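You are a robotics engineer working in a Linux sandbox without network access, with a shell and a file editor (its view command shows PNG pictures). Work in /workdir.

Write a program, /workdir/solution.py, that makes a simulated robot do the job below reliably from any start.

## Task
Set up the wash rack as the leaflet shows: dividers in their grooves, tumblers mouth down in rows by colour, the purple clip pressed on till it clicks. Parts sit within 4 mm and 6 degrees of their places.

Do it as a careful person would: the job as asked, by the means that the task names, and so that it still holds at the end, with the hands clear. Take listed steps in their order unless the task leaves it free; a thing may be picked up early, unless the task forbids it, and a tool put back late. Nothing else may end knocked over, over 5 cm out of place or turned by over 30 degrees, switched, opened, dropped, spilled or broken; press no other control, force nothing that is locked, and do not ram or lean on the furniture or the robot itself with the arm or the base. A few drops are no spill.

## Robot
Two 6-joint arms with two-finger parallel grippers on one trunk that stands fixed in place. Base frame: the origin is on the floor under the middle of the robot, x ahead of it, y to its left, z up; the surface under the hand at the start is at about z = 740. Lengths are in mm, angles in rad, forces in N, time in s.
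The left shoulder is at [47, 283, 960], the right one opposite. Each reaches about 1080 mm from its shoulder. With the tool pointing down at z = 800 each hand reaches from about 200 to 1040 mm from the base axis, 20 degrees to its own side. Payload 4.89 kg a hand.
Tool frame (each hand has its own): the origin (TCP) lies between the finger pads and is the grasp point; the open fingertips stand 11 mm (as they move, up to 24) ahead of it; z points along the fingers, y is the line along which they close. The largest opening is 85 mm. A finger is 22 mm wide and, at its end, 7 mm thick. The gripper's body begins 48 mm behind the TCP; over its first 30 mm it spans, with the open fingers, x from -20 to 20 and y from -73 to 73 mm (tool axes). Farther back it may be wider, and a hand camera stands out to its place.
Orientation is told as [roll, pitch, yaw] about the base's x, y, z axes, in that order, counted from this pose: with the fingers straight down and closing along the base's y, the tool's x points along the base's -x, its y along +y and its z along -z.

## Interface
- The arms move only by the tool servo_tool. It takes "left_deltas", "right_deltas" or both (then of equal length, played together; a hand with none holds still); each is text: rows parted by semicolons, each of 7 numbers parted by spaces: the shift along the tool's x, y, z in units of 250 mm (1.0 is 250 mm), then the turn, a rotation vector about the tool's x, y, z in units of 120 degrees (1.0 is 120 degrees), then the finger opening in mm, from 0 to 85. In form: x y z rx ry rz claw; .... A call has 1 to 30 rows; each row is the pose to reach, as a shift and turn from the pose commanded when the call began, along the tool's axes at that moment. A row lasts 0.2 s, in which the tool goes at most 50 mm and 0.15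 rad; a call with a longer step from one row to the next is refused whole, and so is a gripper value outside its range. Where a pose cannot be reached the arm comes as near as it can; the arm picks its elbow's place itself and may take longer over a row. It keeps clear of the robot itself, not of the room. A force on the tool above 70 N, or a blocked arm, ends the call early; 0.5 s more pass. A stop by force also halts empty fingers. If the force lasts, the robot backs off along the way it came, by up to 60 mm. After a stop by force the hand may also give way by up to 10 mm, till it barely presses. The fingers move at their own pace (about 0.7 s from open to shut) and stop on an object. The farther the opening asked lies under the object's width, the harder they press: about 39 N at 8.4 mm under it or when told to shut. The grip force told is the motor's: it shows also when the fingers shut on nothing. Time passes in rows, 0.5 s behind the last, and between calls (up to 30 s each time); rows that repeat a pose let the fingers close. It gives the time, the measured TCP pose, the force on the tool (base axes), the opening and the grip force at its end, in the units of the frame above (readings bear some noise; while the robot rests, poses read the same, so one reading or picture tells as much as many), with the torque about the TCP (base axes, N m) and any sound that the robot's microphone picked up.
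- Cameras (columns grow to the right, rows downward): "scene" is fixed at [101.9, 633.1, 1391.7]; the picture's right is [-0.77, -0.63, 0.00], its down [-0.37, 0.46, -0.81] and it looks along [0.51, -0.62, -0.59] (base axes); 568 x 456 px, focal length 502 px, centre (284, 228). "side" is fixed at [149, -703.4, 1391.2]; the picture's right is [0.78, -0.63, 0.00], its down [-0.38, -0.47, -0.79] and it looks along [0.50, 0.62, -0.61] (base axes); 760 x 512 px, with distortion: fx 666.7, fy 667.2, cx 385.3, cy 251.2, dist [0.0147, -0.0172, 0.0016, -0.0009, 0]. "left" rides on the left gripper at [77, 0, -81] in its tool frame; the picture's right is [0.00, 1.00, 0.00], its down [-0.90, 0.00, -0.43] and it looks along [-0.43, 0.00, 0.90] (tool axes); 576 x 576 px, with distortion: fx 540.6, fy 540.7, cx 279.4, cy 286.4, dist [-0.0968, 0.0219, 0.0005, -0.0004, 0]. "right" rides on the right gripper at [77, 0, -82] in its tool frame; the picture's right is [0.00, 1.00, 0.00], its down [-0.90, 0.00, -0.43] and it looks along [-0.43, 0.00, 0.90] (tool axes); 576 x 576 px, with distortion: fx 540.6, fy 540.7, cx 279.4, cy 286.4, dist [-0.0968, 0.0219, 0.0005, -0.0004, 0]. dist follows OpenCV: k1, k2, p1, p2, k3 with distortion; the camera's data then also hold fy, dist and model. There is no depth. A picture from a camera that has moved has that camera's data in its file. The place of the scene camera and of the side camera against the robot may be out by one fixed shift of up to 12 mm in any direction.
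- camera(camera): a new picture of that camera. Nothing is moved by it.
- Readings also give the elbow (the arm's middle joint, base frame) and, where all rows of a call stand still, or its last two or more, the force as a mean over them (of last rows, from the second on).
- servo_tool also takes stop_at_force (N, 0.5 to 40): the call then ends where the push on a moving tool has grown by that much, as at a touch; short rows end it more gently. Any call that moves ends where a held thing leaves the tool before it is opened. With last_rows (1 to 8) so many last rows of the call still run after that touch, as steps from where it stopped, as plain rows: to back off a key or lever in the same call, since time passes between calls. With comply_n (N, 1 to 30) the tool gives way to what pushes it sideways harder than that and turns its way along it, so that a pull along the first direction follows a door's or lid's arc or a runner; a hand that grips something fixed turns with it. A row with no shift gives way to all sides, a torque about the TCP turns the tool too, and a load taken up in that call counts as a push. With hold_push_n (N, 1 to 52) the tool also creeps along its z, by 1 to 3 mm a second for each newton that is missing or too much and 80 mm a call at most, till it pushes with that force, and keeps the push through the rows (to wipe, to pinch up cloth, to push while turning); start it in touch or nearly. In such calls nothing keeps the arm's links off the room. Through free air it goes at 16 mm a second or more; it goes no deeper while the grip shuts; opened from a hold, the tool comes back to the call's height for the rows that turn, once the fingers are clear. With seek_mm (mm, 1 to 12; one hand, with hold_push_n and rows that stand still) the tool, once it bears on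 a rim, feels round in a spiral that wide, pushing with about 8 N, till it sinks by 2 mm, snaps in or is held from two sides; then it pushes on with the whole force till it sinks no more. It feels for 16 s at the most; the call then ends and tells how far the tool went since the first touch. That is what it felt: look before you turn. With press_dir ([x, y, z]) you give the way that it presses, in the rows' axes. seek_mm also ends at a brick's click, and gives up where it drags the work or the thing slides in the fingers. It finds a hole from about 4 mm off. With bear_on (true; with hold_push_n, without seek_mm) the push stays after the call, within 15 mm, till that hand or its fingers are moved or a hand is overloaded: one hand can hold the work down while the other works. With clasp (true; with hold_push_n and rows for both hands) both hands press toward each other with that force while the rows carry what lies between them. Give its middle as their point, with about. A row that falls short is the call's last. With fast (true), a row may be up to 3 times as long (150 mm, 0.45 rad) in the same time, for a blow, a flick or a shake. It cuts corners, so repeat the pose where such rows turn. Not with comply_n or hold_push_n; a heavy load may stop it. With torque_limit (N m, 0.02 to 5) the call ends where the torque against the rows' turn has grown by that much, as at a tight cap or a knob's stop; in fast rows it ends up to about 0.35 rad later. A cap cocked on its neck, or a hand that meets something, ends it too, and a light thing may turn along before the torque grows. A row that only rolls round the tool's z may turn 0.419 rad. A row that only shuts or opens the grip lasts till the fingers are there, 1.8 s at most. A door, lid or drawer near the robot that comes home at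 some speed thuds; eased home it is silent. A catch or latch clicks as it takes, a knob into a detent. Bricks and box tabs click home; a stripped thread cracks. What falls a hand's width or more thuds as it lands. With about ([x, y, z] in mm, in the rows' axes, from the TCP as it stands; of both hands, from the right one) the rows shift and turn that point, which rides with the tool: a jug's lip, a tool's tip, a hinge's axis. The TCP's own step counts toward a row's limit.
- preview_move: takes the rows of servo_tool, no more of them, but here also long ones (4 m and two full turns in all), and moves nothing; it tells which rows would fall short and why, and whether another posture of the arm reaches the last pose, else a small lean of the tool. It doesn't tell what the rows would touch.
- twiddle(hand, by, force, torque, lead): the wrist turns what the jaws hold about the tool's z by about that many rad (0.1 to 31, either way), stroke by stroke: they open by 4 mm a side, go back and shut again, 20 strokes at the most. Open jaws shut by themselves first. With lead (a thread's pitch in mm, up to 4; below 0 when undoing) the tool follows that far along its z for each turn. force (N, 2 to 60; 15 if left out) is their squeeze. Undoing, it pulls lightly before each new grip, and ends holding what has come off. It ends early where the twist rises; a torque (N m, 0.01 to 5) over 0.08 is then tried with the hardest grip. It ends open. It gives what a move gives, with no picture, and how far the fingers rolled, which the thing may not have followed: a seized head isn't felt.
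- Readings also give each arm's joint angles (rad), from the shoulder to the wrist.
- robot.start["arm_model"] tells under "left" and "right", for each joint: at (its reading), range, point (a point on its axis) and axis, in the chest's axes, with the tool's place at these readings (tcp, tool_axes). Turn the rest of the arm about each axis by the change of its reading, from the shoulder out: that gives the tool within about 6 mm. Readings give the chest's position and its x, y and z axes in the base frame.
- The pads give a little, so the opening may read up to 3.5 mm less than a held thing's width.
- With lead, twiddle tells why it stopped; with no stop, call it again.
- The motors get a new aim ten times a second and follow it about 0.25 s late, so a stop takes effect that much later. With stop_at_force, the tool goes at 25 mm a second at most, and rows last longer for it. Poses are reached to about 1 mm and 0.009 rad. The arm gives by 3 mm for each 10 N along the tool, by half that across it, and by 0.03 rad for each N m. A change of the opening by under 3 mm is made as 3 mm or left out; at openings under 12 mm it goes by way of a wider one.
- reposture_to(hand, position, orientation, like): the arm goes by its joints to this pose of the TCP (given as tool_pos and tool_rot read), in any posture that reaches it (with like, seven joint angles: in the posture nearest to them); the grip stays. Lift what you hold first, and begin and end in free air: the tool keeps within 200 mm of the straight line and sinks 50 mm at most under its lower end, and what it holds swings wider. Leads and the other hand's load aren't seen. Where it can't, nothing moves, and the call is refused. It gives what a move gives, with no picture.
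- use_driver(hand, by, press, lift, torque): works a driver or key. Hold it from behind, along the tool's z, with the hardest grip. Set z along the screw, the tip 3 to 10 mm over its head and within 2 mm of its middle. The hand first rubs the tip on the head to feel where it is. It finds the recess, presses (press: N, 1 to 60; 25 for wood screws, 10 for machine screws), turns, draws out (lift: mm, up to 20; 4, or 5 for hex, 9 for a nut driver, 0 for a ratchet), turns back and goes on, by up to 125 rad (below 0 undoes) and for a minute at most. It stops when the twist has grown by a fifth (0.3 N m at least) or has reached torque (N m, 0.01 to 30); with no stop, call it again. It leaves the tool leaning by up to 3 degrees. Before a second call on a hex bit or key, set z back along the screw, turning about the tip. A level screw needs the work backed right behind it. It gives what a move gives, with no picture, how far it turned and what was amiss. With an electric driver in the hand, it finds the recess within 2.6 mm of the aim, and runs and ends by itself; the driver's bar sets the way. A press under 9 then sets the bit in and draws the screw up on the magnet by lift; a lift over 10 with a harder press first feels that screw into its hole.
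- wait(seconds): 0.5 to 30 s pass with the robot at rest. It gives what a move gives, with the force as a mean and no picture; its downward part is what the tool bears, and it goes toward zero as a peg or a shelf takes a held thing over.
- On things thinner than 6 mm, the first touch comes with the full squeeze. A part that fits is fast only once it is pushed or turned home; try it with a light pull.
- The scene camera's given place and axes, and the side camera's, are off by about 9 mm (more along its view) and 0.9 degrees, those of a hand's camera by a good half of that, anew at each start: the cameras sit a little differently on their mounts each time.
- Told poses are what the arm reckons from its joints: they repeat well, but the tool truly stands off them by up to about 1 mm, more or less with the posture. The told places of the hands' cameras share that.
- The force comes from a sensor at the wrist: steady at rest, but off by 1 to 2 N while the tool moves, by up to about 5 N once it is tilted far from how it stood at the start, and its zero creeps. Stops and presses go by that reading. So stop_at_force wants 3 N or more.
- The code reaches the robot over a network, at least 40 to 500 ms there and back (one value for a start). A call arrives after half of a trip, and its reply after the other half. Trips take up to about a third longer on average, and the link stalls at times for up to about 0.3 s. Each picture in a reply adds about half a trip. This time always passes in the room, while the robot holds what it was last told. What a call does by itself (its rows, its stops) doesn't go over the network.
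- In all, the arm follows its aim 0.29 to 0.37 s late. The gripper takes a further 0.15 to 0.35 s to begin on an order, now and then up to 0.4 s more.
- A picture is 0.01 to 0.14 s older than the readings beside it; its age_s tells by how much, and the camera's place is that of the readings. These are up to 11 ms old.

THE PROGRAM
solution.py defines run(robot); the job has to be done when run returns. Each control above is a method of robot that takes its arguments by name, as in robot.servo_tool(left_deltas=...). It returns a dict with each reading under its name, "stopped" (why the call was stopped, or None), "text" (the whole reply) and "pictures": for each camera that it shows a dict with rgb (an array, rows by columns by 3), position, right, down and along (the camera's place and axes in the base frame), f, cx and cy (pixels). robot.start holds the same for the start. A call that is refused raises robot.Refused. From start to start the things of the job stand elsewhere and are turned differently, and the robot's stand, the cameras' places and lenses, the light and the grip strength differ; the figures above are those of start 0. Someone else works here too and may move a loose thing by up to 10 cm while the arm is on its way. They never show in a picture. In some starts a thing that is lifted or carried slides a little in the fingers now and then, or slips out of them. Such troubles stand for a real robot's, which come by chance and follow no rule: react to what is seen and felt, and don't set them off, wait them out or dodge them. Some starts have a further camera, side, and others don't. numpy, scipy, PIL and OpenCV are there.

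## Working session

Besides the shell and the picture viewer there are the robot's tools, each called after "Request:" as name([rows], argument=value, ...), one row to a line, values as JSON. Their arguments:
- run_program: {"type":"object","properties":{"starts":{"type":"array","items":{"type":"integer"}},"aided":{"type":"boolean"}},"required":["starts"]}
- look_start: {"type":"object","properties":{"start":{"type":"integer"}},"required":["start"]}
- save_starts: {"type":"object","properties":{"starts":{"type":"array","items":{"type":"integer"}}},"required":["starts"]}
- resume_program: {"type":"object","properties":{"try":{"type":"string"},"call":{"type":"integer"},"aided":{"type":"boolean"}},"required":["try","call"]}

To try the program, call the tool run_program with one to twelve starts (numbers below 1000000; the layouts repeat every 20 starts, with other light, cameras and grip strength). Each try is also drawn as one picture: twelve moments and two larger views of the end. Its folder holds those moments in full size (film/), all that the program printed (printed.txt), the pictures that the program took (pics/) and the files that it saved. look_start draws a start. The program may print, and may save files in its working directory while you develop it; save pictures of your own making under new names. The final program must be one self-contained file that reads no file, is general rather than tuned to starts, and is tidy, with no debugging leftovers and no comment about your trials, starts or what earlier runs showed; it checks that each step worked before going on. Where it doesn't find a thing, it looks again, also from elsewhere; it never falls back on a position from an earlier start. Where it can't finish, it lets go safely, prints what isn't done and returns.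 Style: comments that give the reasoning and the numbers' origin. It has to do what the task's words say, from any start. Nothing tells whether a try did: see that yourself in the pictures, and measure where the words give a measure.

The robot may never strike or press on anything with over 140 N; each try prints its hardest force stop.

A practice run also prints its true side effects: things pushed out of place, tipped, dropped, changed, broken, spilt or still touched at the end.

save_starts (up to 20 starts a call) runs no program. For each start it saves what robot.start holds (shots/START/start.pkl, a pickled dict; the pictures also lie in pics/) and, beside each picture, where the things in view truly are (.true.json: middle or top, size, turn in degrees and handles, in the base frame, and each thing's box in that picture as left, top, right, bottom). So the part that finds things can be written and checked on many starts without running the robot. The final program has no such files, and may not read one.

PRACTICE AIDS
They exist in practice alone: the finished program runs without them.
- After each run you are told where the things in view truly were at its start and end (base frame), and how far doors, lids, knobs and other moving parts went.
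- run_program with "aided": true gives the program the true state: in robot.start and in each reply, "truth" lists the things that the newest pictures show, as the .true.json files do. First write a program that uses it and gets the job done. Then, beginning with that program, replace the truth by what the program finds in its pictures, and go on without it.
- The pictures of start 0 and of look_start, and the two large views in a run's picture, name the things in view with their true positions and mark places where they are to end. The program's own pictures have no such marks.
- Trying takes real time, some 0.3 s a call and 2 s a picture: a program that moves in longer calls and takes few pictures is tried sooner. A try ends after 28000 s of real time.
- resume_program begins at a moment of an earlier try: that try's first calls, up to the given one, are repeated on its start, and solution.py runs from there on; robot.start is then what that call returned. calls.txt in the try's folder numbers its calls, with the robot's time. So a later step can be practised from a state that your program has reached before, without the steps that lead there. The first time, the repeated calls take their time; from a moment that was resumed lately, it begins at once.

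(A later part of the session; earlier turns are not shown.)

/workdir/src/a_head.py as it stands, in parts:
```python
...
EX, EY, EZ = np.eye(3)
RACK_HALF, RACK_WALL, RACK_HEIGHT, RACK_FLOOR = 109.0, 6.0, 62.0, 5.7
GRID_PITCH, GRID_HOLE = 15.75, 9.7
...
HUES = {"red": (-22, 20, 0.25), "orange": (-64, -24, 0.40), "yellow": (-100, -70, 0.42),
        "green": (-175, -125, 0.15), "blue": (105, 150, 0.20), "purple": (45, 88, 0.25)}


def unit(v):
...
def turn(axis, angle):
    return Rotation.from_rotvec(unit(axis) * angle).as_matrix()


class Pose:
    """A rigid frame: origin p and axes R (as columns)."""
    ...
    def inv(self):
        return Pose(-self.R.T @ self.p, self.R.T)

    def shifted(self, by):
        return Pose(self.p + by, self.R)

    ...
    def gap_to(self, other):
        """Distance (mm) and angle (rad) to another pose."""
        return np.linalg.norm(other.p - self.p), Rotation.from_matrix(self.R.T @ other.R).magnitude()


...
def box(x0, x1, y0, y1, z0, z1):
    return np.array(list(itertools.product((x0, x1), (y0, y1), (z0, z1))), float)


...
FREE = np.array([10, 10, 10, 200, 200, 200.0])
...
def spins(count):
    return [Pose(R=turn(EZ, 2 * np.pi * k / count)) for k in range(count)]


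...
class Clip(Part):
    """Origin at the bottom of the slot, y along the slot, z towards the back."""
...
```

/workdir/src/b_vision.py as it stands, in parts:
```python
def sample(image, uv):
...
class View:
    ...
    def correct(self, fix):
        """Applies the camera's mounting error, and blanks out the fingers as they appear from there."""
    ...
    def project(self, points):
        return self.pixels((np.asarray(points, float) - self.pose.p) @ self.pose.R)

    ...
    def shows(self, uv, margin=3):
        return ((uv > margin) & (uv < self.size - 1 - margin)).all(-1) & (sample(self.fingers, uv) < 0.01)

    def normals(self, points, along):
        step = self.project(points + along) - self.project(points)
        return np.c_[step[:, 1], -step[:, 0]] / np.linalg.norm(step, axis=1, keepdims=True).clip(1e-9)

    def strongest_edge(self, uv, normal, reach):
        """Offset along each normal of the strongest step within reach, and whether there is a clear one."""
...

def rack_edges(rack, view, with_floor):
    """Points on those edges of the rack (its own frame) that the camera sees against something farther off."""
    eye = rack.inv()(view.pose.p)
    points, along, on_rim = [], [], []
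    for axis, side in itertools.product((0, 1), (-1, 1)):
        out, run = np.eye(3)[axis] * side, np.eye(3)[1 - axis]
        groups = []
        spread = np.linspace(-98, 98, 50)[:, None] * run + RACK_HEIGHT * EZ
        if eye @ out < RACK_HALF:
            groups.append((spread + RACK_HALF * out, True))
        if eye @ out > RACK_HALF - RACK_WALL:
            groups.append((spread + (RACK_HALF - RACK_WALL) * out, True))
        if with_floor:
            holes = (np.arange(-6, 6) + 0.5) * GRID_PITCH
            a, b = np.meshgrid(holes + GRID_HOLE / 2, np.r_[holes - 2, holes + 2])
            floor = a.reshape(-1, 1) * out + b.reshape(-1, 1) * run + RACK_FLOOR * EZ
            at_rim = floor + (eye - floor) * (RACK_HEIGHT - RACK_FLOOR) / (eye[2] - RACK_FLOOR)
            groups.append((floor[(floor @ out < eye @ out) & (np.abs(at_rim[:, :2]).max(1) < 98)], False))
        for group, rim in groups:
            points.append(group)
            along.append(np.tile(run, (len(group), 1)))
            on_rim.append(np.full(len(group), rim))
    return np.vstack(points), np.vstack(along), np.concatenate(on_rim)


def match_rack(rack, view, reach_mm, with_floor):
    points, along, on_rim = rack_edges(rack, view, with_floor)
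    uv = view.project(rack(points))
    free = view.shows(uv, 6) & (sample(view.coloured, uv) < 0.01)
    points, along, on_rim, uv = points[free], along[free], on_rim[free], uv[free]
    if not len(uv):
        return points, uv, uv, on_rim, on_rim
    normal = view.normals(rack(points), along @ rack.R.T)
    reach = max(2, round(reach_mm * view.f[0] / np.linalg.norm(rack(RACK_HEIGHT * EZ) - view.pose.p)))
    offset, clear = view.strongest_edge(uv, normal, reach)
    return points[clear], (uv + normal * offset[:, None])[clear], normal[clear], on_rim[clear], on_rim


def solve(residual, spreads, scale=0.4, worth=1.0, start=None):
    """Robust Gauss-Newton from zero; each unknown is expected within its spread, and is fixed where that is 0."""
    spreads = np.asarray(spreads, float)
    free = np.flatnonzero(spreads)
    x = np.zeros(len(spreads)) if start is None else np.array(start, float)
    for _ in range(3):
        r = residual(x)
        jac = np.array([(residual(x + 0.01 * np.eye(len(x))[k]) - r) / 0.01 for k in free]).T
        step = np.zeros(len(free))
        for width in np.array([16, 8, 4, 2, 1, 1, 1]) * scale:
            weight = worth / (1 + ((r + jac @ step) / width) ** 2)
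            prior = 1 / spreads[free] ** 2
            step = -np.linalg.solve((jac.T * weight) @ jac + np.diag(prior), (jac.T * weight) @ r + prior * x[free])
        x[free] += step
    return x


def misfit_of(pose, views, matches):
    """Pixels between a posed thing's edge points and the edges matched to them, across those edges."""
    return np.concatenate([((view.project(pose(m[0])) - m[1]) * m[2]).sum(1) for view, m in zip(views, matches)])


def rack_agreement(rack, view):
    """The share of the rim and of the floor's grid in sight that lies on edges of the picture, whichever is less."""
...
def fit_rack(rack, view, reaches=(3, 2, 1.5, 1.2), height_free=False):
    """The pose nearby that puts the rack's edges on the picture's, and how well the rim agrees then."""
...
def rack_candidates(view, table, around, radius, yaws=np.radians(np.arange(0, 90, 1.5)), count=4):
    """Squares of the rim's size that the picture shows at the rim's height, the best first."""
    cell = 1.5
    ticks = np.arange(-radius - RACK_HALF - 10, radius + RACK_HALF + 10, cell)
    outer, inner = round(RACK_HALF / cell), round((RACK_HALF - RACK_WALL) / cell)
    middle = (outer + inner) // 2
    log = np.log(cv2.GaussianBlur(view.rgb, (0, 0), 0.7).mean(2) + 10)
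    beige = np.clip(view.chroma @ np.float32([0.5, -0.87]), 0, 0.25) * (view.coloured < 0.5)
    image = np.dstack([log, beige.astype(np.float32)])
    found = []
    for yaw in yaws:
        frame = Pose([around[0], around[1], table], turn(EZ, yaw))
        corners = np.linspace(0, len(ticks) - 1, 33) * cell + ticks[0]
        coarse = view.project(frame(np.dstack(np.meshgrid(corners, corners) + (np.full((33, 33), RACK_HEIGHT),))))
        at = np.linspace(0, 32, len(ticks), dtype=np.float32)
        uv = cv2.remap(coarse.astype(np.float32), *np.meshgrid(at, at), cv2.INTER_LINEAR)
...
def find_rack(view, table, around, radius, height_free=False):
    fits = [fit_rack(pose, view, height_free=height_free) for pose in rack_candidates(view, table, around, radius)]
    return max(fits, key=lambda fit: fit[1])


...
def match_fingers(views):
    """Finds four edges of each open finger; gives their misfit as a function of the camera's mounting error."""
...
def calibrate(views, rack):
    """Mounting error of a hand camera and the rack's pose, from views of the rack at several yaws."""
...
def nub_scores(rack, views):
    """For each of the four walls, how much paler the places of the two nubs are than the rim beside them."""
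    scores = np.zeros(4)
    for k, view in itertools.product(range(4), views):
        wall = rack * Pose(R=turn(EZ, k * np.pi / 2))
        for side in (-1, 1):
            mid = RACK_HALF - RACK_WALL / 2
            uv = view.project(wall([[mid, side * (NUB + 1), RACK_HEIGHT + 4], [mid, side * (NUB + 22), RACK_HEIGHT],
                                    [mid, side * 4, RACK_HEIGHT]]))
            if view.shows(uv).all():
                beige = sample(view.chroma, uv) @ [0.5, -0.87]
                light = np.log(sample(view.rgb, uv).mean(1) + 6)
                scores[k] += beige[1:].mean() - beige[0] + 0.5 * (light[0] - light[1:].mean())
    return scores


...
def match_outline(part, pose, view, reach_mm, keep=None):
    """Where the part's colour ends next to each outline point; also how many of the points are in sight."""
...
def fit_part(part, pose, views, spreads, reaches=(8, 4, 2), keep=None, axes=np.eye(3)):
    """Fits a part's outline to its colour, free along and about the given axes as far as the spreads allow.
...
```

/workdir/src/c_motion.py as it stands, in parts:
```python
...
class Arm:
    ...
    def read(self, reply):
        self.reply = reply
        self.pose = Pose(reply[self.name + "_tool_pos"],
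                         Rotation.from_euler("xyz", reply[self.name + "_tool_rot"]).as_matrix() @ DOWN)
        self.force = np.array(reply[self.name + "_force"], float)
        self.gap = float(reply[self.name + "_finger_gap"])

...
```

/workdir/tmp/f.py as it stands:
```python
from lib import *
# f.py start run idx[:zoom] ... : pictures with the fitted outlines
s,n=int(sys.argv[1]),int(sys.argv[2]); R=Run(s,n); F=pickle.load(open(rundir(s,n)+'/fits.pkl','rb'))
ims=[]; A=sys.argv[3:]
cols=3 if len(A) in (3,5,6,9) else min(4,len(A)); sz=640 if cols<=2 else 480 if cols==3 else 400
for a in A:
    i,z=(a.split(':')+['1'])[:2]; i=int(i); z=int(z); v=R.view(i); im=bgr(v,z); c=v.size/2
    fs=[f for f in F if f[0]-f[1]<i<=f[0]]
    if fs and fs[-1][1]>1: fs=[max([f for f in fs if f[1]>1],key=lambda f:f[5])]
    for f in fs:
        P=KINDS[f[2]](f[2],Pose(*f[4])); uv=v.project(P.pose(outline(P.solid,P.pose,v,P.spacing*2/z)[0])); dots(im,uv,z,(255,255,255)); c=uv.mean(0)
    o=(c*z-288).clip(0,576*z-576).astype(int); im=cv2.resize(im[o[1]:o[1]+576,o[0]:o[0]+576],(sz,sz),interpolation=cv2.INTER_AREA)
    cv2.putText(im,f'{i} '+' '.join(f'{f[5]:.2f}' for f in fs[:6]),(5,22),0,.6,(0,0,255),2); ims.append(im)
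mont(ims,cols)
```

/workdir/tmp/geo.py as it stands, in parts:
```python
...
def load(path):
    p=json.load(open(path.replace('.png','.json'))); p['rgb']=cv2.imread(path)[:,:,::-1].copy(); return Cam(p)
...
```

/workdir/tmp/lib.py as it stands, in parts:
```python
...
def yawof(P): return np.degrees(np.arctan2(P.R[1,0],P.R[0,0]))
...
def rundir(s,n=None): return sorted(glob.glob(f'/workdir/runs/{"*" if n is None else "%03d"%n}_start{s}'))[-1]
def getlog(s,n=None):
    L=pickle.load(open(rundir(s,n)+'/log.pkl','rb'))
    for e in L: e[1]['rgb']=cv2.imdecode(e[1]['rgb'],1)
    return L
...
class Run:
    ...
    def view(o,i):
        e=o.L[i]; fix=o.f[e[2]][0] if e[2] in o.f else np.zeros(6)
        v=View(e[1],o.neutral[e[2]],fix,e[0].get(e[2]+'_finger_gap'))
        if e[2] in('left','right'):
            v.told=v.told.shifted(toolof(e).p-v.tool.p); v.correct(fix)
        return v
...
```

View /workdir/tmp/a.png

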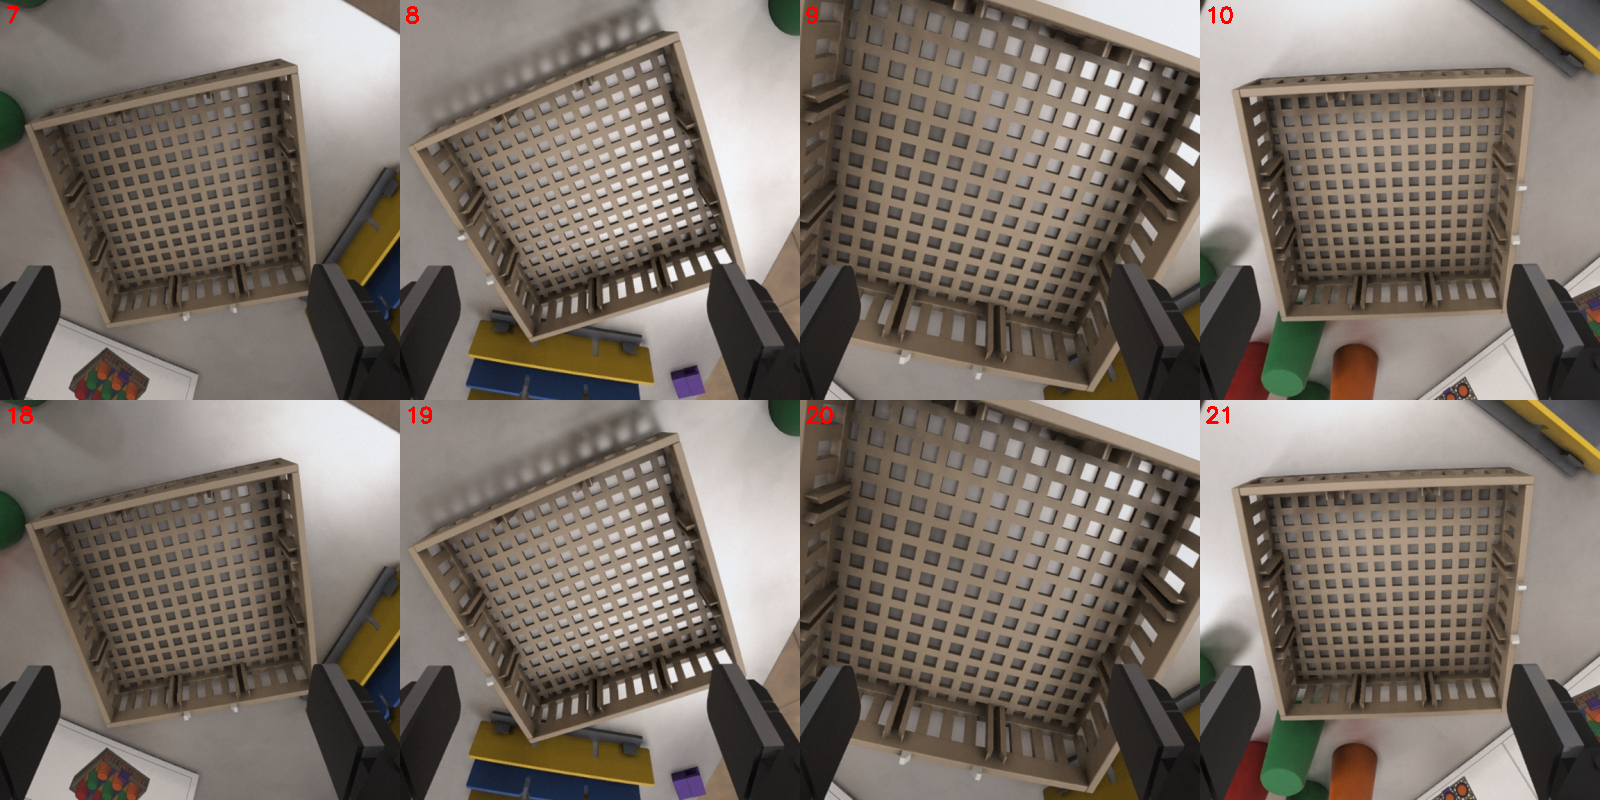

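```bash
cd /workdir/tmp && cat > t17.py <<'E'
from lib import *
L=getlog(23,14); nt=View(L[0][1]).neutral
for ids in ((9,10,7,8),(20,21,18,19)):
    vs=[View(L[i][1],nt,gap=85) for i in ids]
    rack=Pose([760.08,49.15,739.01],turn(EZ,np.radians(36.3)))
    fix,_=match_fingers(vs); print(fix)
    for v in vs[1:]:
        v.correct(fix); own,agree=find_rack(v,rack.p[2],rack.p,20,True); print(own.p,yawof(own),agree)
        for c in rack_candidates(v,rack.p[2],rack.p,20): 
            r,a=fit_rack(c,v,height_free=True); print('    ',c.p,yawof(c),r.p,a)
    print(calibrate(vs,rack))
E
python t17.py
```

```text
[ 3.61  0.49 -8.2   1.39  3.18  6.66]
[758.75  53.8  739.96] 36.47995650615598 0.8877005347593583
     [762.29  49.52 739.01] 36.0 [762.33  49.01 740.19] 0.8579545454545454
     [759.54  53.14 739.01] 37.5 [758.75  53.8  739.96] 0.8877005347593583
     [758.97  49.   739.01] 34.5 [758.79  49.34 737.61] 0.26
     [762.49  51.74 739.01] 39.0 [762.55  51.81 737.57] 0.3277777777777778
[761.16  50.24 739.66] 36.29245101193391 0.8894736842105263
     [761.4   50.73 739.01] 36.0 [761.18  50.54 740.36] 0.8631578947368421
     [761.36  50.76 739.01] 37.5 [761.18  50.54 740.36] 0.8631578947368421
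     [759.93  47.74 739.01] 39.0 [760.18  47.35 739.24] 0.34375
     [761.06  48.61 739.01] 34.5 [761.16  50.24 739.66] 0.8894736842105263
[759.82  49.66 740.04] 36.4965444897306 0.9431818181818182
     [760.19  49.85 739.01] 36.0 [759.82  49.66 740.04] 0.9431818181818182
     [760.17  49.85 739.01] 37.5 [759.83  49.66 740.03] 0.9431818181818182
     [762.29  49.46 739.01] 34.5 [759.83  49.66 740.04] 0.9431818181818182
     [763.21  48.47 739.01] 39.0 [763.83  48.65 737.45] 0.23529411764705882
None
[ 3.61  0.41 -8.05  1.12  2.59  5.54]
[762.17  48.97 740.1 ] 36.50971825174935 0.8579545454545454
     [761.07  48.63 739.01] 36.0 [762.17  48.97 740.1 ] 0.8579545454545454
     [762.28  49.57 739.01] 37.5 [762.17  48.97 740.09] 0.8579545454545454
     [758.97  49.   739.01] 34.5 [758.81  49.19 737.  ] 0.26
     [762.49  51.74 739.01] 39.0 [762.45  52.11 738.06] 0.30939226519337015
[761.32  49.96 740.27] 36.49911023603836 0.8526315789473684
     [762.29  49.52 739.01] 36.0 [761.32  49.96 740.27] 0.8526315789473684
     [762.28  49.57 739.01] 37.5 [761.32  49.96 740.28] 0.8473684210526315
     [760.88  46.58 739.01] 39.0 [760.42  47.01 739.03] 0.3489583333333333
     [760.67  46.52 739.01] 34.5 [761.04  46.63 736.57] 0.29015544041450775
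[760.19  49.71 740.01] 36.56292707967605 0.9265536723163842
     [760.19  49.85 739.01] 36.0 [760.19  49.71 740.01] 0.9265536723163842
     [760.17  49.85 739.01] 37.5 [760.19  49.7  740.01] 0.9265536723163842
     [763.21  48.47 739.01] 39.0 [764.43  48.77 738.11] 0.24864864864864866
     [762.29  49.46 739.01] 34.5 [760.19  49.7  740.02] 0.9096045197740112
(array([ 4.12,  0.87, -8.  ,  4.92, -0.88,  6.56]), <lib.Pose object at 0x7fa805763770>)
```

```bash
cd /workdir && python - <<'E'
import re
p='src/b_vision.py'; s=open(p).read()
a=s.index('def rack_edges'); b=s.index('def solve')
s=s[:a]+'''def rack_edges(rack, view, with_floor):
    """Points on those edges of the rack (its own frame) that the camera sees against something farther off.

    With each comes the direction in which the rack ends there, and whether it is on the rim.
    """
    eye = rack.inv()(view.pose.p)
    groups = []
    for out, run in (spin.R.T[:2] for spin in spins(4)):
        spread = np.linspace(-98, 98, 50)[:, None] * run + RACK_HEIGHT * EZ
        if eye @ out < RACK_HALF:
            groups.append((spread + RACK_HALF * out, out, True))
        if eye @ out > RACK_HALF - RACK_WALL:
            groups.append((spread + (RACK_HALF - RACK_WALL) * out, -out, True))
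        if with_floor:
            holes = (np.arange(-6, 6) + 0.5) * GRID_PITCH
            a, b = np.meshgrid(holes + GRID_HOLE / 2, np.r_[holes - 2, holes + 2])
            floor = a.reshape(-1, 1) * out + b.reshape(-1, 1) * run + RACK_FLOOR * EZ
            at_rim = floor + (eye - floor) * (RACK_HEIGHT - RACK_FLOOR) / (eye[2] - RACK_FLOOR)
            groups.append((floor[(floor @ out < eye @ out) & (np.abs(at_rim[:, :2]).max(1) < 98)], -out, False))
    points, beyond, on_rim = zip(*groups)
    counts = [len(group) for group in points]
    return np.vstack(points), np.repeat(beyond, counts, 0), np.repeat(on_rim, counts)


def match_rack(rack, view, reach_mm, with_floor):
    points, beyond, on_rim = rack_edges(rack, view, with_floor)
    uv = view.project(rack(points))
    free = view.shows(uv, 6) & (sample(view.coloured, uv) < 0.01)
    points, beyond, on_rim, uv = points[free], beyond[free], on_rim[free], uv[free]
    if not len(uv):
        return points, uv, uv, on_rim, on_rim
    normal = view.normals(rack(points), np.cross(beyond, EZ) @ rack.R.T)
    reach = max(2, round(reach_mm * view.f[0] / np.linalg.norm(rack(RACK_HEIGHT * EZ) - view.pose.p)))
    offset, clear = view.strongest_edge(uv, normal, reach)
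    found = uv + normal * offset[:, None]
    # Wall and grid bars are both 6 mm thick, so edges alone also fit 6 mm off. The table behind an edge is not beige.
    against_table = ~on_rim | ((points * beyond).sum(1) > 0)
    paler = (sample(view.chroma, found - 2.5 * normal) - sample(view.chroma, found + 2.5 * normal)) @ BEIGE
    POL.append((paler[clear & on_rim & against_table], paler[clear & ~on_rim]))
    clear &= ~against_table | (paler > THR)
    return points[clear], found[clear], normal[clear], on_rim[clear], on_rim


'''+s[b:]
s=s.replace('np.float32([0.5, -0.87])','BEIGE').replace('@ [0.5, -0.87]','@ BEIGE')
open(p,'w').write(s)
p='src/a_head.py'; s=open(p).read()
s=s.replace('''"purple": (45, 88, 0.25)}
''','''"purple": (45, 88, 0.25)}
BEIGE = np.float32([0.5, -0.87])
''')
open(p,'w').write(s)
E
cd tmp && cat > t18.py <<'E'
import lib
from lib import *
lib.POL=POL=[]; lib.THR=-9
for s,n in [(s,14) for s in (20,23,24,27,28,29,30,31,32,33,34,35)]:
    R=Run(s,n); o=[]
    for i in (3,7):
        if s==23: i+=11
        v=R.view(i); r,a=find_rack(v,R.f['left'][1][2],R.f['left'][1],4,True); POL.clear(); rack_agreement(r,v); A=POL[-1]
        o+=[np.percentile(A[0],[5,25,50]),np.percentile(A[1],[5,25,50])]
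    print(s,*o)
E
python t18.py
```

```text
20 [0.06 0.11 0.12] [0.02 0.07 0.1 ] [0.04 0.11 0.12] [0.04 0.12 0.14]
23 [0.04 0.11 0.12] [0.   0.07 0.1 ] [0.06 0.11 0.12] [0.05 0.11 0.13]
24 [-0.01  0.1   0.11] [0.   0.07 0.1 ] [0.11 0.12 0.12] [0.05 0.11 0.13]
27 [0.06 0.1  0.12] [-0.01  0.08  0.11] [0.06 0.09 0.1 ] [0.03 0.11 0.13]
28 [0.05 0.1  0.13] [0.04 0.1  0.12] [0.02 0.1  0.12] [0.05 0.11 0.13]
29 [0.08 0.12 0.13] [0.01 0.08 0.11] [0.05 0.1  0.11] [0.04 0.11 0.13]
30 [0.1  0.12 0.13] [0.03 0.1  0.12] [0.04 0.1  0.12] [0.04 0.11 0.13]
31 [0.09 0.1  0.12] [0.02 0.08 0.11] [0.04 0.08 0.11] [0.05 0.11 0.13]
32 [0.1  0.12 0.13] [0.04 0.1  0.12] [0.02 0.1  0.12] [0.05 0.11 0.13]
33 [0.06 0.1  0.12] [0.03 0.09 0.12] [0.07 0.11 0.13] [0.04 0.1  0.13]
34 [0.1  0.12 0.12] [0.03 0.09 0.12] [0.06 0.1  0.11] [0.04 0.11 0.13]
35 [0.07 0.12 0.13] [0.03 0.08 0.11] [0.05 0.1  0.11] [0.05 0.11 0.13]
```

```bash
cd /workdir/tmp && cat > t18.py <<'E'
import lib
from lib import *
lib.POL=POL=[]; lib.THR=-9
for s,n in [(s,14) for s in (20,23,24,27,28,29,30,31,32,33,34,35)]:
    R=Run(s,n); o=[]; T=open(rundir(s,n)+'/trace.txt').read().split('\n'); pic=None
    rk=None
    for l in T:
        m=re.match(r'\d+ PIC (\d+)',l)
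        if m: pic=int(m[1])
        m=re.match(r'\s+# rack (0|130) \[.*\] (\S+) (\S+)',l)
        if m:
            v=R.view(pic); h=R.L[pic][2]; 
            rk=Pose([*(rk.p[:2] if rk else R.f[h][1][:2]),R.f[h][1][2]],turn(EZ,np.radians(float(m[2]))))
            lib.THR=-9; r,a=fit_rack(rk,v); lib.THR=0.025; r2,a2=fit_rack(rk,v)
            sh=max(rack_agreement(r2.shifted(r2.R@np.array(d)),v) for d in ((6,0,0),(-6,0,0),(0,6,0),(0,-6,0)))
            o.append((a,a2,sh,r.gap_to(r2)[0])); rk=r2
    o=np.array(o); print(s,len(o),'old',np.sort(o[:,0])[:3],'new',np.sort(o[:,1])[:3],np.median(o[:,1]).round(2),'alias',np.sort(o[:,2])[-3:],'moved',o[:,3].max().round(2))
E
python t18.py
```

```text
20 30 old [0.   0.22 0.53] new [0.   0.53 0.59] 0.84 alias [0.61 0.82 0.92] moved 7.57
23 31 old [0.6  0.65 0.68] new [0.37 0.46 0.58] 0.82 alias [0.84 0.93 0.96] moved 0.22
24 29 old [0. 0. 0.] new [0.   0.   0.28] 0.46 alias [0.9  0.91 0.91] moved 1.74
27 30 old [0.   0.   0.38] new [0.   0.   0.15] 0.41 alias [0.92 0.93 0.96] moved 3.18
28 8 old [0.   0.48 0.64] new [0.   0.28 0.32] 0.34 alias [0.92 0.92 0.95] moved 0.33
29 28 old [0. 0. 0.] new [0. 0. 0.] 0.31 alias [0.93 0.94 0.98] moved 1.02
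30 31 old [0.   0.55 0.64] new [0.   0.55 0.61] 0.9 alias [0.67 0.68 0.73] moved 0.08
31 30 old [0.   0.28 0.68] new [0.   0.2  0.68] 0.85 alias [0.79 0.79 0.81] moved 2.58
32 32 old [0.45 0.5  0.53] new [0.   0.29 0.32] 0.5 alias [0.91 0.92 0.97] moved 0.87
33 31 old [0.35 0.57 0.6 ] new [0.35 0.57 0.6 ] 0.86 alias [0.68 0.74 0.76] moved 0.04
34 17 old [0.   0.   0.42] new [0. 0. 0.] 0.34 alias [0.89 0.89 0.94] moved 6.13
35 13 old [0.38 0.51 0.54] new [0.3  0.31 0.31] 0.77 alias [0.69 0.71 0.79] moved 1.4
```

```bash
cd /workdir/tmp && cat > t18.py <<'E'
import lib
from lib import *
lib.POL=POL=[]; lib.THR=-9
for s,n in [(s,14) for s in (20,23,24,27,28,29,30,31,32,33,34,35)]:
    R=Run(s,n); o=[]; T=open(rundir(s,n)+'/trace.txt').read().split('\n'); pic=None
    rk=None; P=R.f['right'][1].copy(); yaw=None
    for l in T:
        m=re.match(r'\d+ PIC (\d+)',l)
        if m: pic=int(m[1])
        m=re.match(r'\s+# rack (0|130) \[(.*)\] (\S+) (\S+)',l)
        if m and float(m[4])>=0.6:
            v=R.view(pic); h=R.L[pic][2]; d=np.array(m[2].split(),float); y=np.radians(float(m[3]))
            if yaw is None: yaw=y
            y=yaw+(y-yaw+np.pi/4)%(np.pi/2)-np.pi/4
            P=P+turn(EZ,yaw)@d; yaw=y; P[2]=R.f[h][1][2]
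            rk=Pose(P,turn(EZ,yaw))
            lib.THR=-9; r,a=fit_rack(rk,v,(1.3,1.2)); lib.THR=0.025; r2,a2=fit_rack(rk,v,(1.3,1.2))
            sh=max(fit_rack(r2.shifted(r2.R@np.array(d)),v,(1.3,1.2))[1] for d in ((6,0,0),(-6,0,0),(0,6,0),(0,-6,0)))
            o.append((a,a2,sh,r.gap_to(r2)[0],a2-sh))
    o=np.array(o); print(s,len(o),'old',np.sort(o[:,0])[:3],'new',np.sort(o[:,1])[:3],np.median(o[:,1]).round(2),'alias',np.sort(o[:,2])[-3:],'moved',o[:,3].max().round(2),'margin',np.sort(o[:,4])[:3])
E
python t18.py
```

```text
20 29 old [0.62 0.62 0.67] new [0.6  0.62 0.62] 0.85 alias [0.6  0.86 0.92] moved 0.06 margin [-0.01  0.02  0.07]
23 31 old [0.6  0.65 0.68] new [0.58 0.62 0.65] 0.85 alias [0.75 0.78 0.87] moved 0.03 margin [0.01 0.09 0.12]
24 29 old [0.65 0.65 0.68] new [0.65 0.65 0.7 ] 0.83 alias [0.61 0.65 0.73] moved 0.09 margin [0.   0.16 0.18]
27 29 old [0.68 0.68 0.68] new [0.65 0.68 0.68] 0.88 alias [0.66 0.7  0.83] moved 0.05 margin [-0.02  0.    0.08]
28 8 old [0.85 0.88 0.88] new [0.61 0.65 0.81] 0.88 alias [0.41 0.44 0.45] moved 0.03 margin [0.17 0.29 0.44]
29 27 old [0.6  0.62 0.67] new [0.6  0.62 0.62] 0.82 alias [0.56 0.61 0.62] moved 0.03 margin [0.13 0.14 0.15]
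30 29 old [0.64 0.65 0.65] new [0.61 0.64 0.65] 0.9 alias [0.68 0.72 0.75] moved 0.08 margin [0.07 0.1  0.15]
31 29 old [0.68 0.68 0.69] new [0.68 0.69 0.7 ] 0.84 alias [0.81 0.82 0.82] moved 0.03 margin [-0.02  0.05  0.07]
32 29 old [0.6  0.84 0.85] new [0.62 0.75 0.75] 0.93 alias [0.67 0.76 0.81] moved 0.1 margin [0.08 0.09 0.21]
33 29 old [0.6  0.72 0.75] new [0.57 0.72 0.75] 0.86 alias [0.67 0.75 0.75] moved 0.04 margin [0.07 0.08 0.09]
34 15 old [0.65 0.81 0.88] new [0.62 0.79 0.88] 0.94 alias [0.44 0.45 0.46] moved 0.02 margin [0.17 0.39 0.47]
35 11 old [0.7  0.77 0.85] new [0.7  0.71 0.76] 0.79 alias [0.34 0.37 0.44] moved 0.05 margin [0.38 0.38 0.4 ]
```

```bash
cd /workdir && sed -i '/POL.append/d; s/(paler > THR)/(paler > 0.025)/' src/b_vision.py && cd tmp && python t17.py | grep -v "^     " ; grep -n "PIC\|#" ../runs/014_start23/trace.txt | grep -A32 "hunt purple" | head -44 | cut -c1-150; for s in 20 24 27 29 30 31 32 33 34; do grep -A12 "plan purple" ../runs/014_start$s/trace.txt | grep "PIC\|aim\|plan" | head -3 | tr '\n' ' ' | cut -c1-200; echo " <- $s"; done
```

```text
[ 3.61  0.49 -8.2   1.39  3.18  6.66]
[762.32  49.   740.2 ] 36.44835882072844 0.8522727272727273
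[761.18  50.54 740.36] 36.45813355836292 0.8631578947368421
[759.82  49.67 740.01] 36.495951471144984 0.9488636363636364
(array([ 4.06,  1.05, -8.19,  5.72, -1.02,  5.42]), <lib.Pose object at 0x7fa683961c10>)
[ 3.61  0.41 -8.05  1.12  2.59  5.54]
[762.17  48.97 740.09] 36.50617153340815 0.8465909090909091
[761.32  49.96 740.27] 36.499618162630625 0.8473684210526315
[760.18  49.71 740.  ] 36.56549397168808 0.9265536723163842
(array([ 4.12,  0.87, -8.01,  4.93, -0.88,  6.56]), <lib.Pose object at 0x7fa683960e30>)
182:   # hunt purple [700.47 328.37 739.05] [array([568., 283., 769.])]
184:139 PIC 41 left
186:141 PIC 42 left
188:143 PIC 43 left
189:   # locate (array([571.18, 280.72, 746.81]), array([-1.  , -0.  ,  0.02]), array([ 0.02,  0.01, -1.  ])) 0.9791271347248577
190:   # stand up 6.52 [-0.4  -0.27 -0.87] [ 0.43 -0.75 -0.5 ] [571.18 280.72 758.55] [0. 0. 1.]
193:146 PIC 44 left
194:   # aim [1.12 0.48 1.2 ] 0.84
206:158 PIC 45 left
207:   # hunt purple [571.18 280.72 739.05] [array([568., 280., 769.])]
209:160 PIC 46 left
211:162 PIC 47 left
213:164 PIC 48 left
214:   # locate (array([572.16, 279.99, 758.43]), array([-0.,  0.,  1.]), array([ 0.5 , -0.86, -0.  ])) 0.9320557491289199
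215:   # plan purple 0.59 left [ 0.  0. -1.] [ 0.  0. -1.] [ 0.    0.   18.07] 35
217:166 PIC 49 left
218:   # aim [-0.22 -0.17  1.28] 0.61
224:172 PIC 50 left
225:   # rack 0 [ 0.32 -0.08  0.  ] 36.33 0.6
230:   # seat (0, 0, 0) [ 0.46  0.23 12.46]
235:   # seat (2, 0, 0) [-1.3  -0.47 12.56]
241:   # seat (-2, 0, 0) [ 1.7   0.06 15.36]
247:   # seat (0, 3.5, 0) [-0.58 -3.72  3.26]
251:194 PIC 51 left
252:   # rack 130 [-0.6  -0.15  0.  ] 36.15 0.98
253:   # placed purple [ 1.15 -3.33  3.09] 0.67
254:   # TROUBLE the purple clip does not sit in its place
256:196 PIC 52 left
257:   # hunt purple [845.98 110.55 739.05] [array([869., 102., 769.])]
259:198 PIC 53 left
261:200 PIC 54 left
263:202 PIC 55 left
264:   # locate (array([847.91, 107.59, 805.36]), array([0.01, 0.16, 0.99]), array([-0.81, -0.59,  0.01])) 0.6123893805309735
265:   # plan purple 0.91 left [ 0.09 -0.13 -0.99] [ 0.  0. -1.] [ 0.    0.   18.07] 35
267:204 PIC 56 left
268:   # aim [-0.57  1.3   1.37] 0.39
269:   # TROUBLE the purple clip is not where it was
271:206 PIC 57 left
272:   # hunt purple [847.91 107.59 739.05] [array([869., 102., 769.])]
274:208 PIC 58 left
276:210 PIC 59 left
278:212 PIC 60 left
279:   # locate (array([847.76, 107.68, 805.4 ]), array([-0.  , -0.16,  0.99]), array([ 0.81,  0.59, -0.  ])) 0.6389380530973451
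280:   # plan purple 0.91 left [ 0.09 -0.13 -0.99] [ 0.  0. -1.] [ 0.    0.   18.07] 35
   # plan purple 0.93 left [ 0. -0. -1.] [ 0.  0. -1.] [ 0.    0.   18.07] 35 142 PIC 38 left    # aim [-0.49  0.38  0.65] 0.72 
 <- 20
   # plan purple 0.54 left [-0. -0. -1.] [ 0.  0. -1.] [ 0.    0.   18.07] 35 139 PIC 38 left    # aim [-0.47 -0.4   0.93] 0.54 
 <- 24
   # plan purple 0.81 left [-0.  0. -1.] [ 0.  0. -1.] [ 0.    0.   18.07] 35 153 PIC 43 left    # aim [-0.67 -0.5   1.02] 0.77 
 <- 27
   # plan purple 0.6 left [-0. -0. -1.] [ 0.  0. -1.] [ 0.    0.   18.07] 35 138 PIC 38 left    # aim [-0.79 -0.2   0.92] 0.81 
 <- 29
   # plan purple 4.2 right [ 0.22 -0.13 -0.97] [ 0.09  0.24 -0.97] [ 0.    3.38 20.1 ] 35 141 PIC 39 right    # aim [-1.34 -0.94  0.69] 0.68 
 <- 30
   # plan purple 0.65 left [ 0. -0. -1.] [ 0.  0. -1.] [ 0.    0.   18.07] 35 148 PIC 38 left    # aim [-0.68 -0.3   0.89] 0.77 
 <- 31
   # plan purple 3.76 left [ 0.25 -0.43 -0.87] [-0.19 -0.46 -0.87] [-0.   -6.53 20.35] 35 145 PIC 38 left    # aim [0.15 1.03 1.04] 0.69 
 <- 32
   # plan purple 6.86 left [ 0.22  0.13 -0.97] [ 0.13  0.22 -0.97] [-2.94  0.   26.43] 59.5 143 PIC 38 left    # aim [-0.78 -0.56  1.02] 0.89 
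 <- 33
   # plan purple 0.63 left [ 0. -0. -1.] [ 0.  0. -1.] [ 0.    0.   18.07] 35 124 PIC 33 left    # aim [-0.4  -0.9   0.99] 0.68 
 <- 34
```

```bash
cd /workdir/tmp && python f.py 23 14 46:2 47:2 48:2 49:2 50 51:4 53:2 56:2 && cp a.png b.png && python f.py 24 14 38:2 39:1 && sed -n 216,250p ../runs/014_start23/trace.txt | cut -c1-190
```

```text
165 300.3 servo l [572.2, 279.9, 836.3] [-0.005, 0.002, 0.526] F [-0.3, 0.0, 1.2] gap 35.1 0.0  
166 PIC 49 left
   # aim [-0.22 -0.17  1.28] 0.61
167 301.4 servo l [572.1, 279.6, 818.0] [0.004, -0.002, 0.516] F [-0.9, -0.1, 1.4] gap 35.1 0.0  
168 304.1 servo l [571.8, 279.6, 777.9] [0.004, -0.002, 0.516] F [-0.5, 0.0, 1.0] gap 35.1 0.1 {'stop_at_force': 5} 
169 305.8 servo l [571.8, 279.7, 777.9] [-0.005, 0.002, 0.516] F [-0.8, -0.7, 1.5] gap 13.6 35.7  
170 308.6 servo l [571.8, 279.3, 881.1] [0.004, 0.003, 0.516] F [-0.7, -0.5, 0.7] gap 13.6 35.5  
171 311.9 servo l [846.1, 112.1, 882.5] [0.0, 0.0, -0.93] F [-0.8, 0.3, 1.2] gap 13.6 35.9  
172 PIC 50 left
   # rack 0 [ 0.32 -0.08  0.  ] 36.33 0.6
173 314.2 servo l [846.1, 111.7, 851.6] [0.0, 0.0, -0.939] F [-0.8, -0.4, 1.4] gap 13.6 35.9 {'stop_at_force': 5} 
174 315.3 servo l [845.9, 111.0, 850.6] [0.0, 0.0, -0.939] F [-0.7, 0.1, 1.5] gap 13.6 35.9  
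175 316.3 servo l [846.2, 111.8, 851.6] [0.0, 0.0, -0.939] F [-0.7, 0.4, 1.1] gap 13.6 35.8  
176 318.0 servo l [846.3, 111.9, 836.7] [0.0, 0.0, -0.939] F [-1.2, -0.2, 0.6] gap 13.6 35.8 {'stop_at_force': 8} ["stopped in row 6 (left hand): the force on the tool changed by as much as 
   # seat (0, 0, 0) [ 0.46  0.23 12.46]
177 319.4 servo l [846.3, 111.0, 851.6] [0.005, 0.009, -0.93] F [-0.6, -0.3, 1.1] gap 13.6 36.2  
178 320.5 servo l [844.4, 110.8, 851.6] [-0.007, 0.003, -0.939] F [-1.1, -0.2, 0.7] gap 13.6 36.2  
179 321.6 servo l [844.7, 109.8, 850.8] [0.002, 0.0, -0.939] F [-0.7, 0.2, 0.9] gap 13.6 35.5  
180 323.3 servo l [845.3, 110.3, 836.8] [0.002, 0.002, -0.939] F [-0.1, 0.3, 1.0] gap 13.6 35.9 {'stop_at_force': 8} ["stopped in row 6 (left hand): the force on the tool changed by as much 
   # seat (2, 0, 0) [-1.3  -0.47 12.56]
181 324.8 servo l [843.2, 109.8, 851.7] [0.0, 0.0, -0.93] F [-0.6, -0.4, 0.4] gap 13.6 36.0  
182 325.8 servo l [848.1, 112.6, 850.6] [0.0, 0.0, -0.937] F [-0.7, -0.3, 0.9] gap 13.6 36.1  
183 326.9 servo l [848.2, 112.5, 851.9] [0.0, 0.0, -0.937] F [-0.1, 0.0, 0.3] gap 13.6 36.0  
184 327.9 servo l [847.4, 113.3, 851.1] [-0.002, 0.009, -0.937] F [-0.6, 0.3, 0.9] gap 13.6 35.4  
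185 329.5 servo l [847.4, 112.5, 839.6] [-0.002, 0.009, -0.937] F [-1.0, 0.0, 2.9] gap 13.6 35.7 {'stop_at_force': 8} ["stopped in row 5 (left hand): the force on the tool changed by as much
   # seat (-2, 0, 0) [ 1.7   0.06 15.36]
186 330.6 servo l [847.2, 112.5, 850.7] [0.002, -0.003, -0.937] F [-1.0, -0.1, 0.8] gap 13.6 36.1  
187 331.6 servo l [848.5, 109.4, 851.7] [0.002, -0.003, -0.937] F [-0.7, 0.0, 0.3] gap 13.6 36.3  
188 332.7 servo l [847.9, 108.2, 850.8] [-0.002, 0.009, -0.938] F [-1.2, -0.2, 1.3] gap 13.6 36.0  
189 333.7 servo l [848.7, 108.6, 851.9] [0.002, -0.003, -0.937] F [-1.3, 0.4, 1.5] gap 13.6 35.7  
190 336.0 servo l [847.8, 108.1, 827.5] [-0.005, 0.002, -0.938] F [-1.2, 0.1, 2.2] gap 13.6 36.1 {'stop_at_force': 8} ["stopped in row 7 (left hand): the force on the tool changed by as much
   # seat (0, 3.5, 0) [-0.58 -3.72  3.26]
191 337.7 servo l [847.8, 108.1, 827.5] [-0.005, 0.002, -0.938] F [-0.8, -0.1, 1.1] gap 24.8 0.1  
192 339.3 servo l [847.6, 108.4, 871.8] [-0.005, 0.002, -0.938] F [-1.0, 0.2, 0.6] gap 24.8 0.2  
193 341.4 servo l [698.6, 67.9, 985.3] [0.002, -0.002, -0.316] F [-0.2, 0.1, 0.9] gap 85.3 0.1  
```

View /workdir/tmp/b.png

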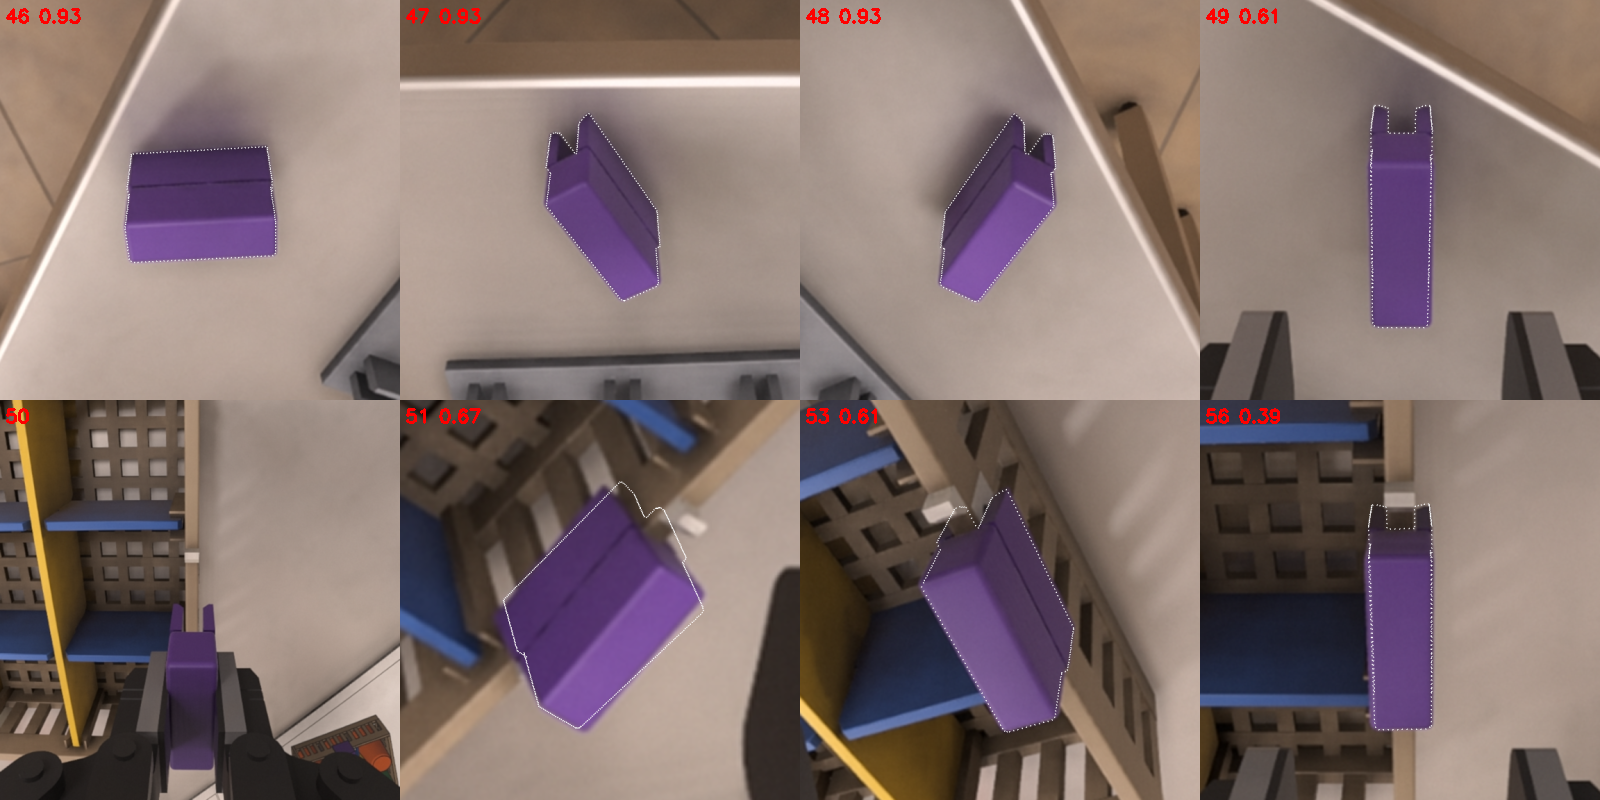

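View /workdir/tmp/a.png

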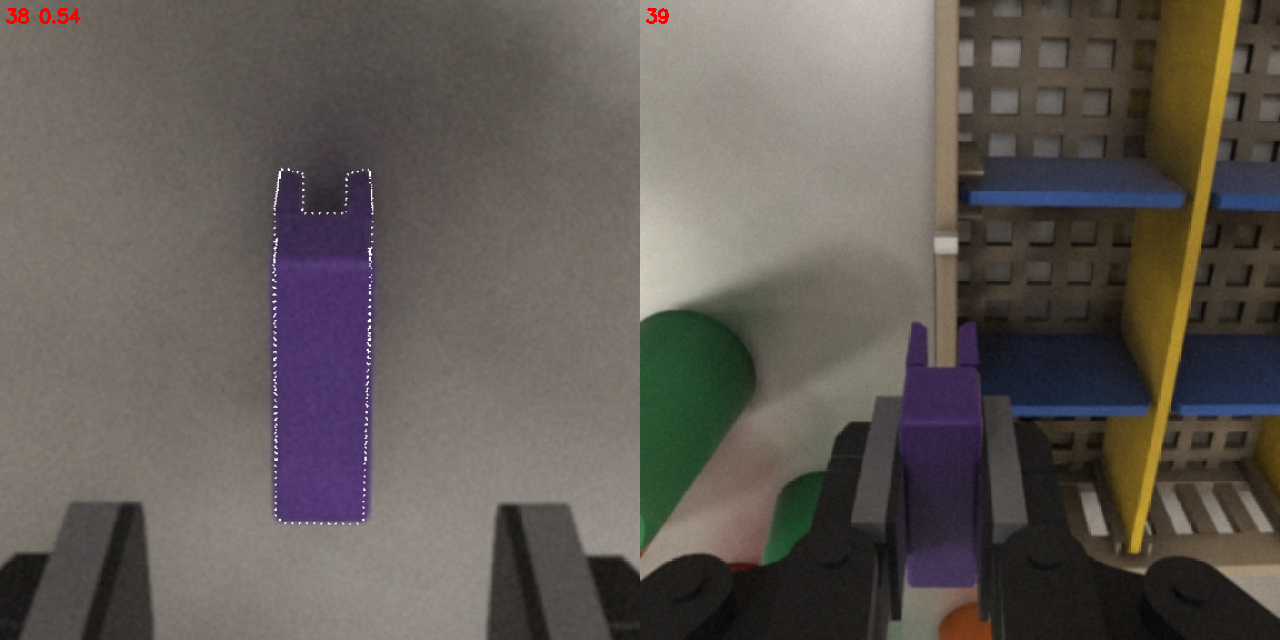

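```bash
cd /workdir/tmp && cat > t19.py <<'E'
import lib
from lib import *
D=[]
for s in (20,23,24,27,29,31,32,33,34):
    R=Run(s,14); F=pickle.load(open(rundir(s,14)+'/fits.pkl','rb'))
    T=open(rundir(s,14)+'/trace.txt').read(); i=int(re.search(r'plan purple.*?PIC (\d+)',T,re.S)[1])
    f=max([f for f in F if f[0]==i-1 and f[1]>1],key=lambda f:f[5])
    D.append((s,Pose(*f[4]),[R.view(k) for k in range(i-3,i+1)],R.view(i+1),R.f['left'][1][2]))
def solid(w,c,ly,top,lw,ll):
    return [np.vstack([box(-w, w, -ly+c, ly-c, 0, top-c), box(-w+c, w-c, -ly, ly, 0, top-c), box(-w+c, w-c, -ly+c, ly-c, 0, top)]),
             *(np.vstack([box(3.25, lw, -ll, ll, -15.8, 0), box(5.5, lw, -ll, ll, -18, 0)]) * [side, 1, 1] for side in (-1, 1))]
def ev(par,pr=False):
    Clip.solid=solid(*par); tot=[]; o=[]
    for s,P,vs,hv,tz in D:
        C=Clip('purple'); Q,a=fit_part(C,P,vs,FREE,(2,1.5)); m=[match_outline(C,Q,v,1.5) for v in vs]; r=misfit_of(Q,vs,m); tot.append(np.log1p(r**2).mean())
        o.append((a,Q.p[2]-tz,fit_part(C,P,vs[-1:],[10,10,1,0,0,100],(6,3,1.5))[1]))
    if pr: print(np.array(o).T)
    return np.mean(tot)
par=np.array([6,.8,19.5,18,6.7,20.]); best=ev(par,1); print(best)
for st in (.4,.2):
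  for k in range(6):
    for sg in (1,-1):
        while True:
            q=par.copy(); q[k]+=sg*st; e=ev(q)
            if e<best: best,par=e,q
            else: break
  print(par,best)
ev(par,1)
E
time python t19.py
```

```text
[[ 0.87  0.81  0.82  0.84  0.79  0.8   0.77  0.89  0.77]
 [18.69 19.52 19.74 19.08 19.   19.17 19.23 19.15 19.81]
 [ 0.84  0.59  0.65  0.87  0.62  0.74  0.69  0.97  0.62]]
0.599454510215513
[ 6.8  0.8 19.9 17.6  6.7 20. ] 0.22499632815953083
[ 6.6  0.8 19.9 17.8  6.9 20. ] 0.19257735157496939
[[ 0.97  0.99  0.96  0.99  0.97  0.97  0.89  0.97  0.94]
 [18.54 19.05 19.16 18.99 18.59 18.48 18.66 18.85 19.18]
 [ 0.9   0.99  0.97  0.97  1.    0.99  0.94  0.97  0.99]]
real	0m20.278s
user	0m19.565s
sys	0m0.904s
```

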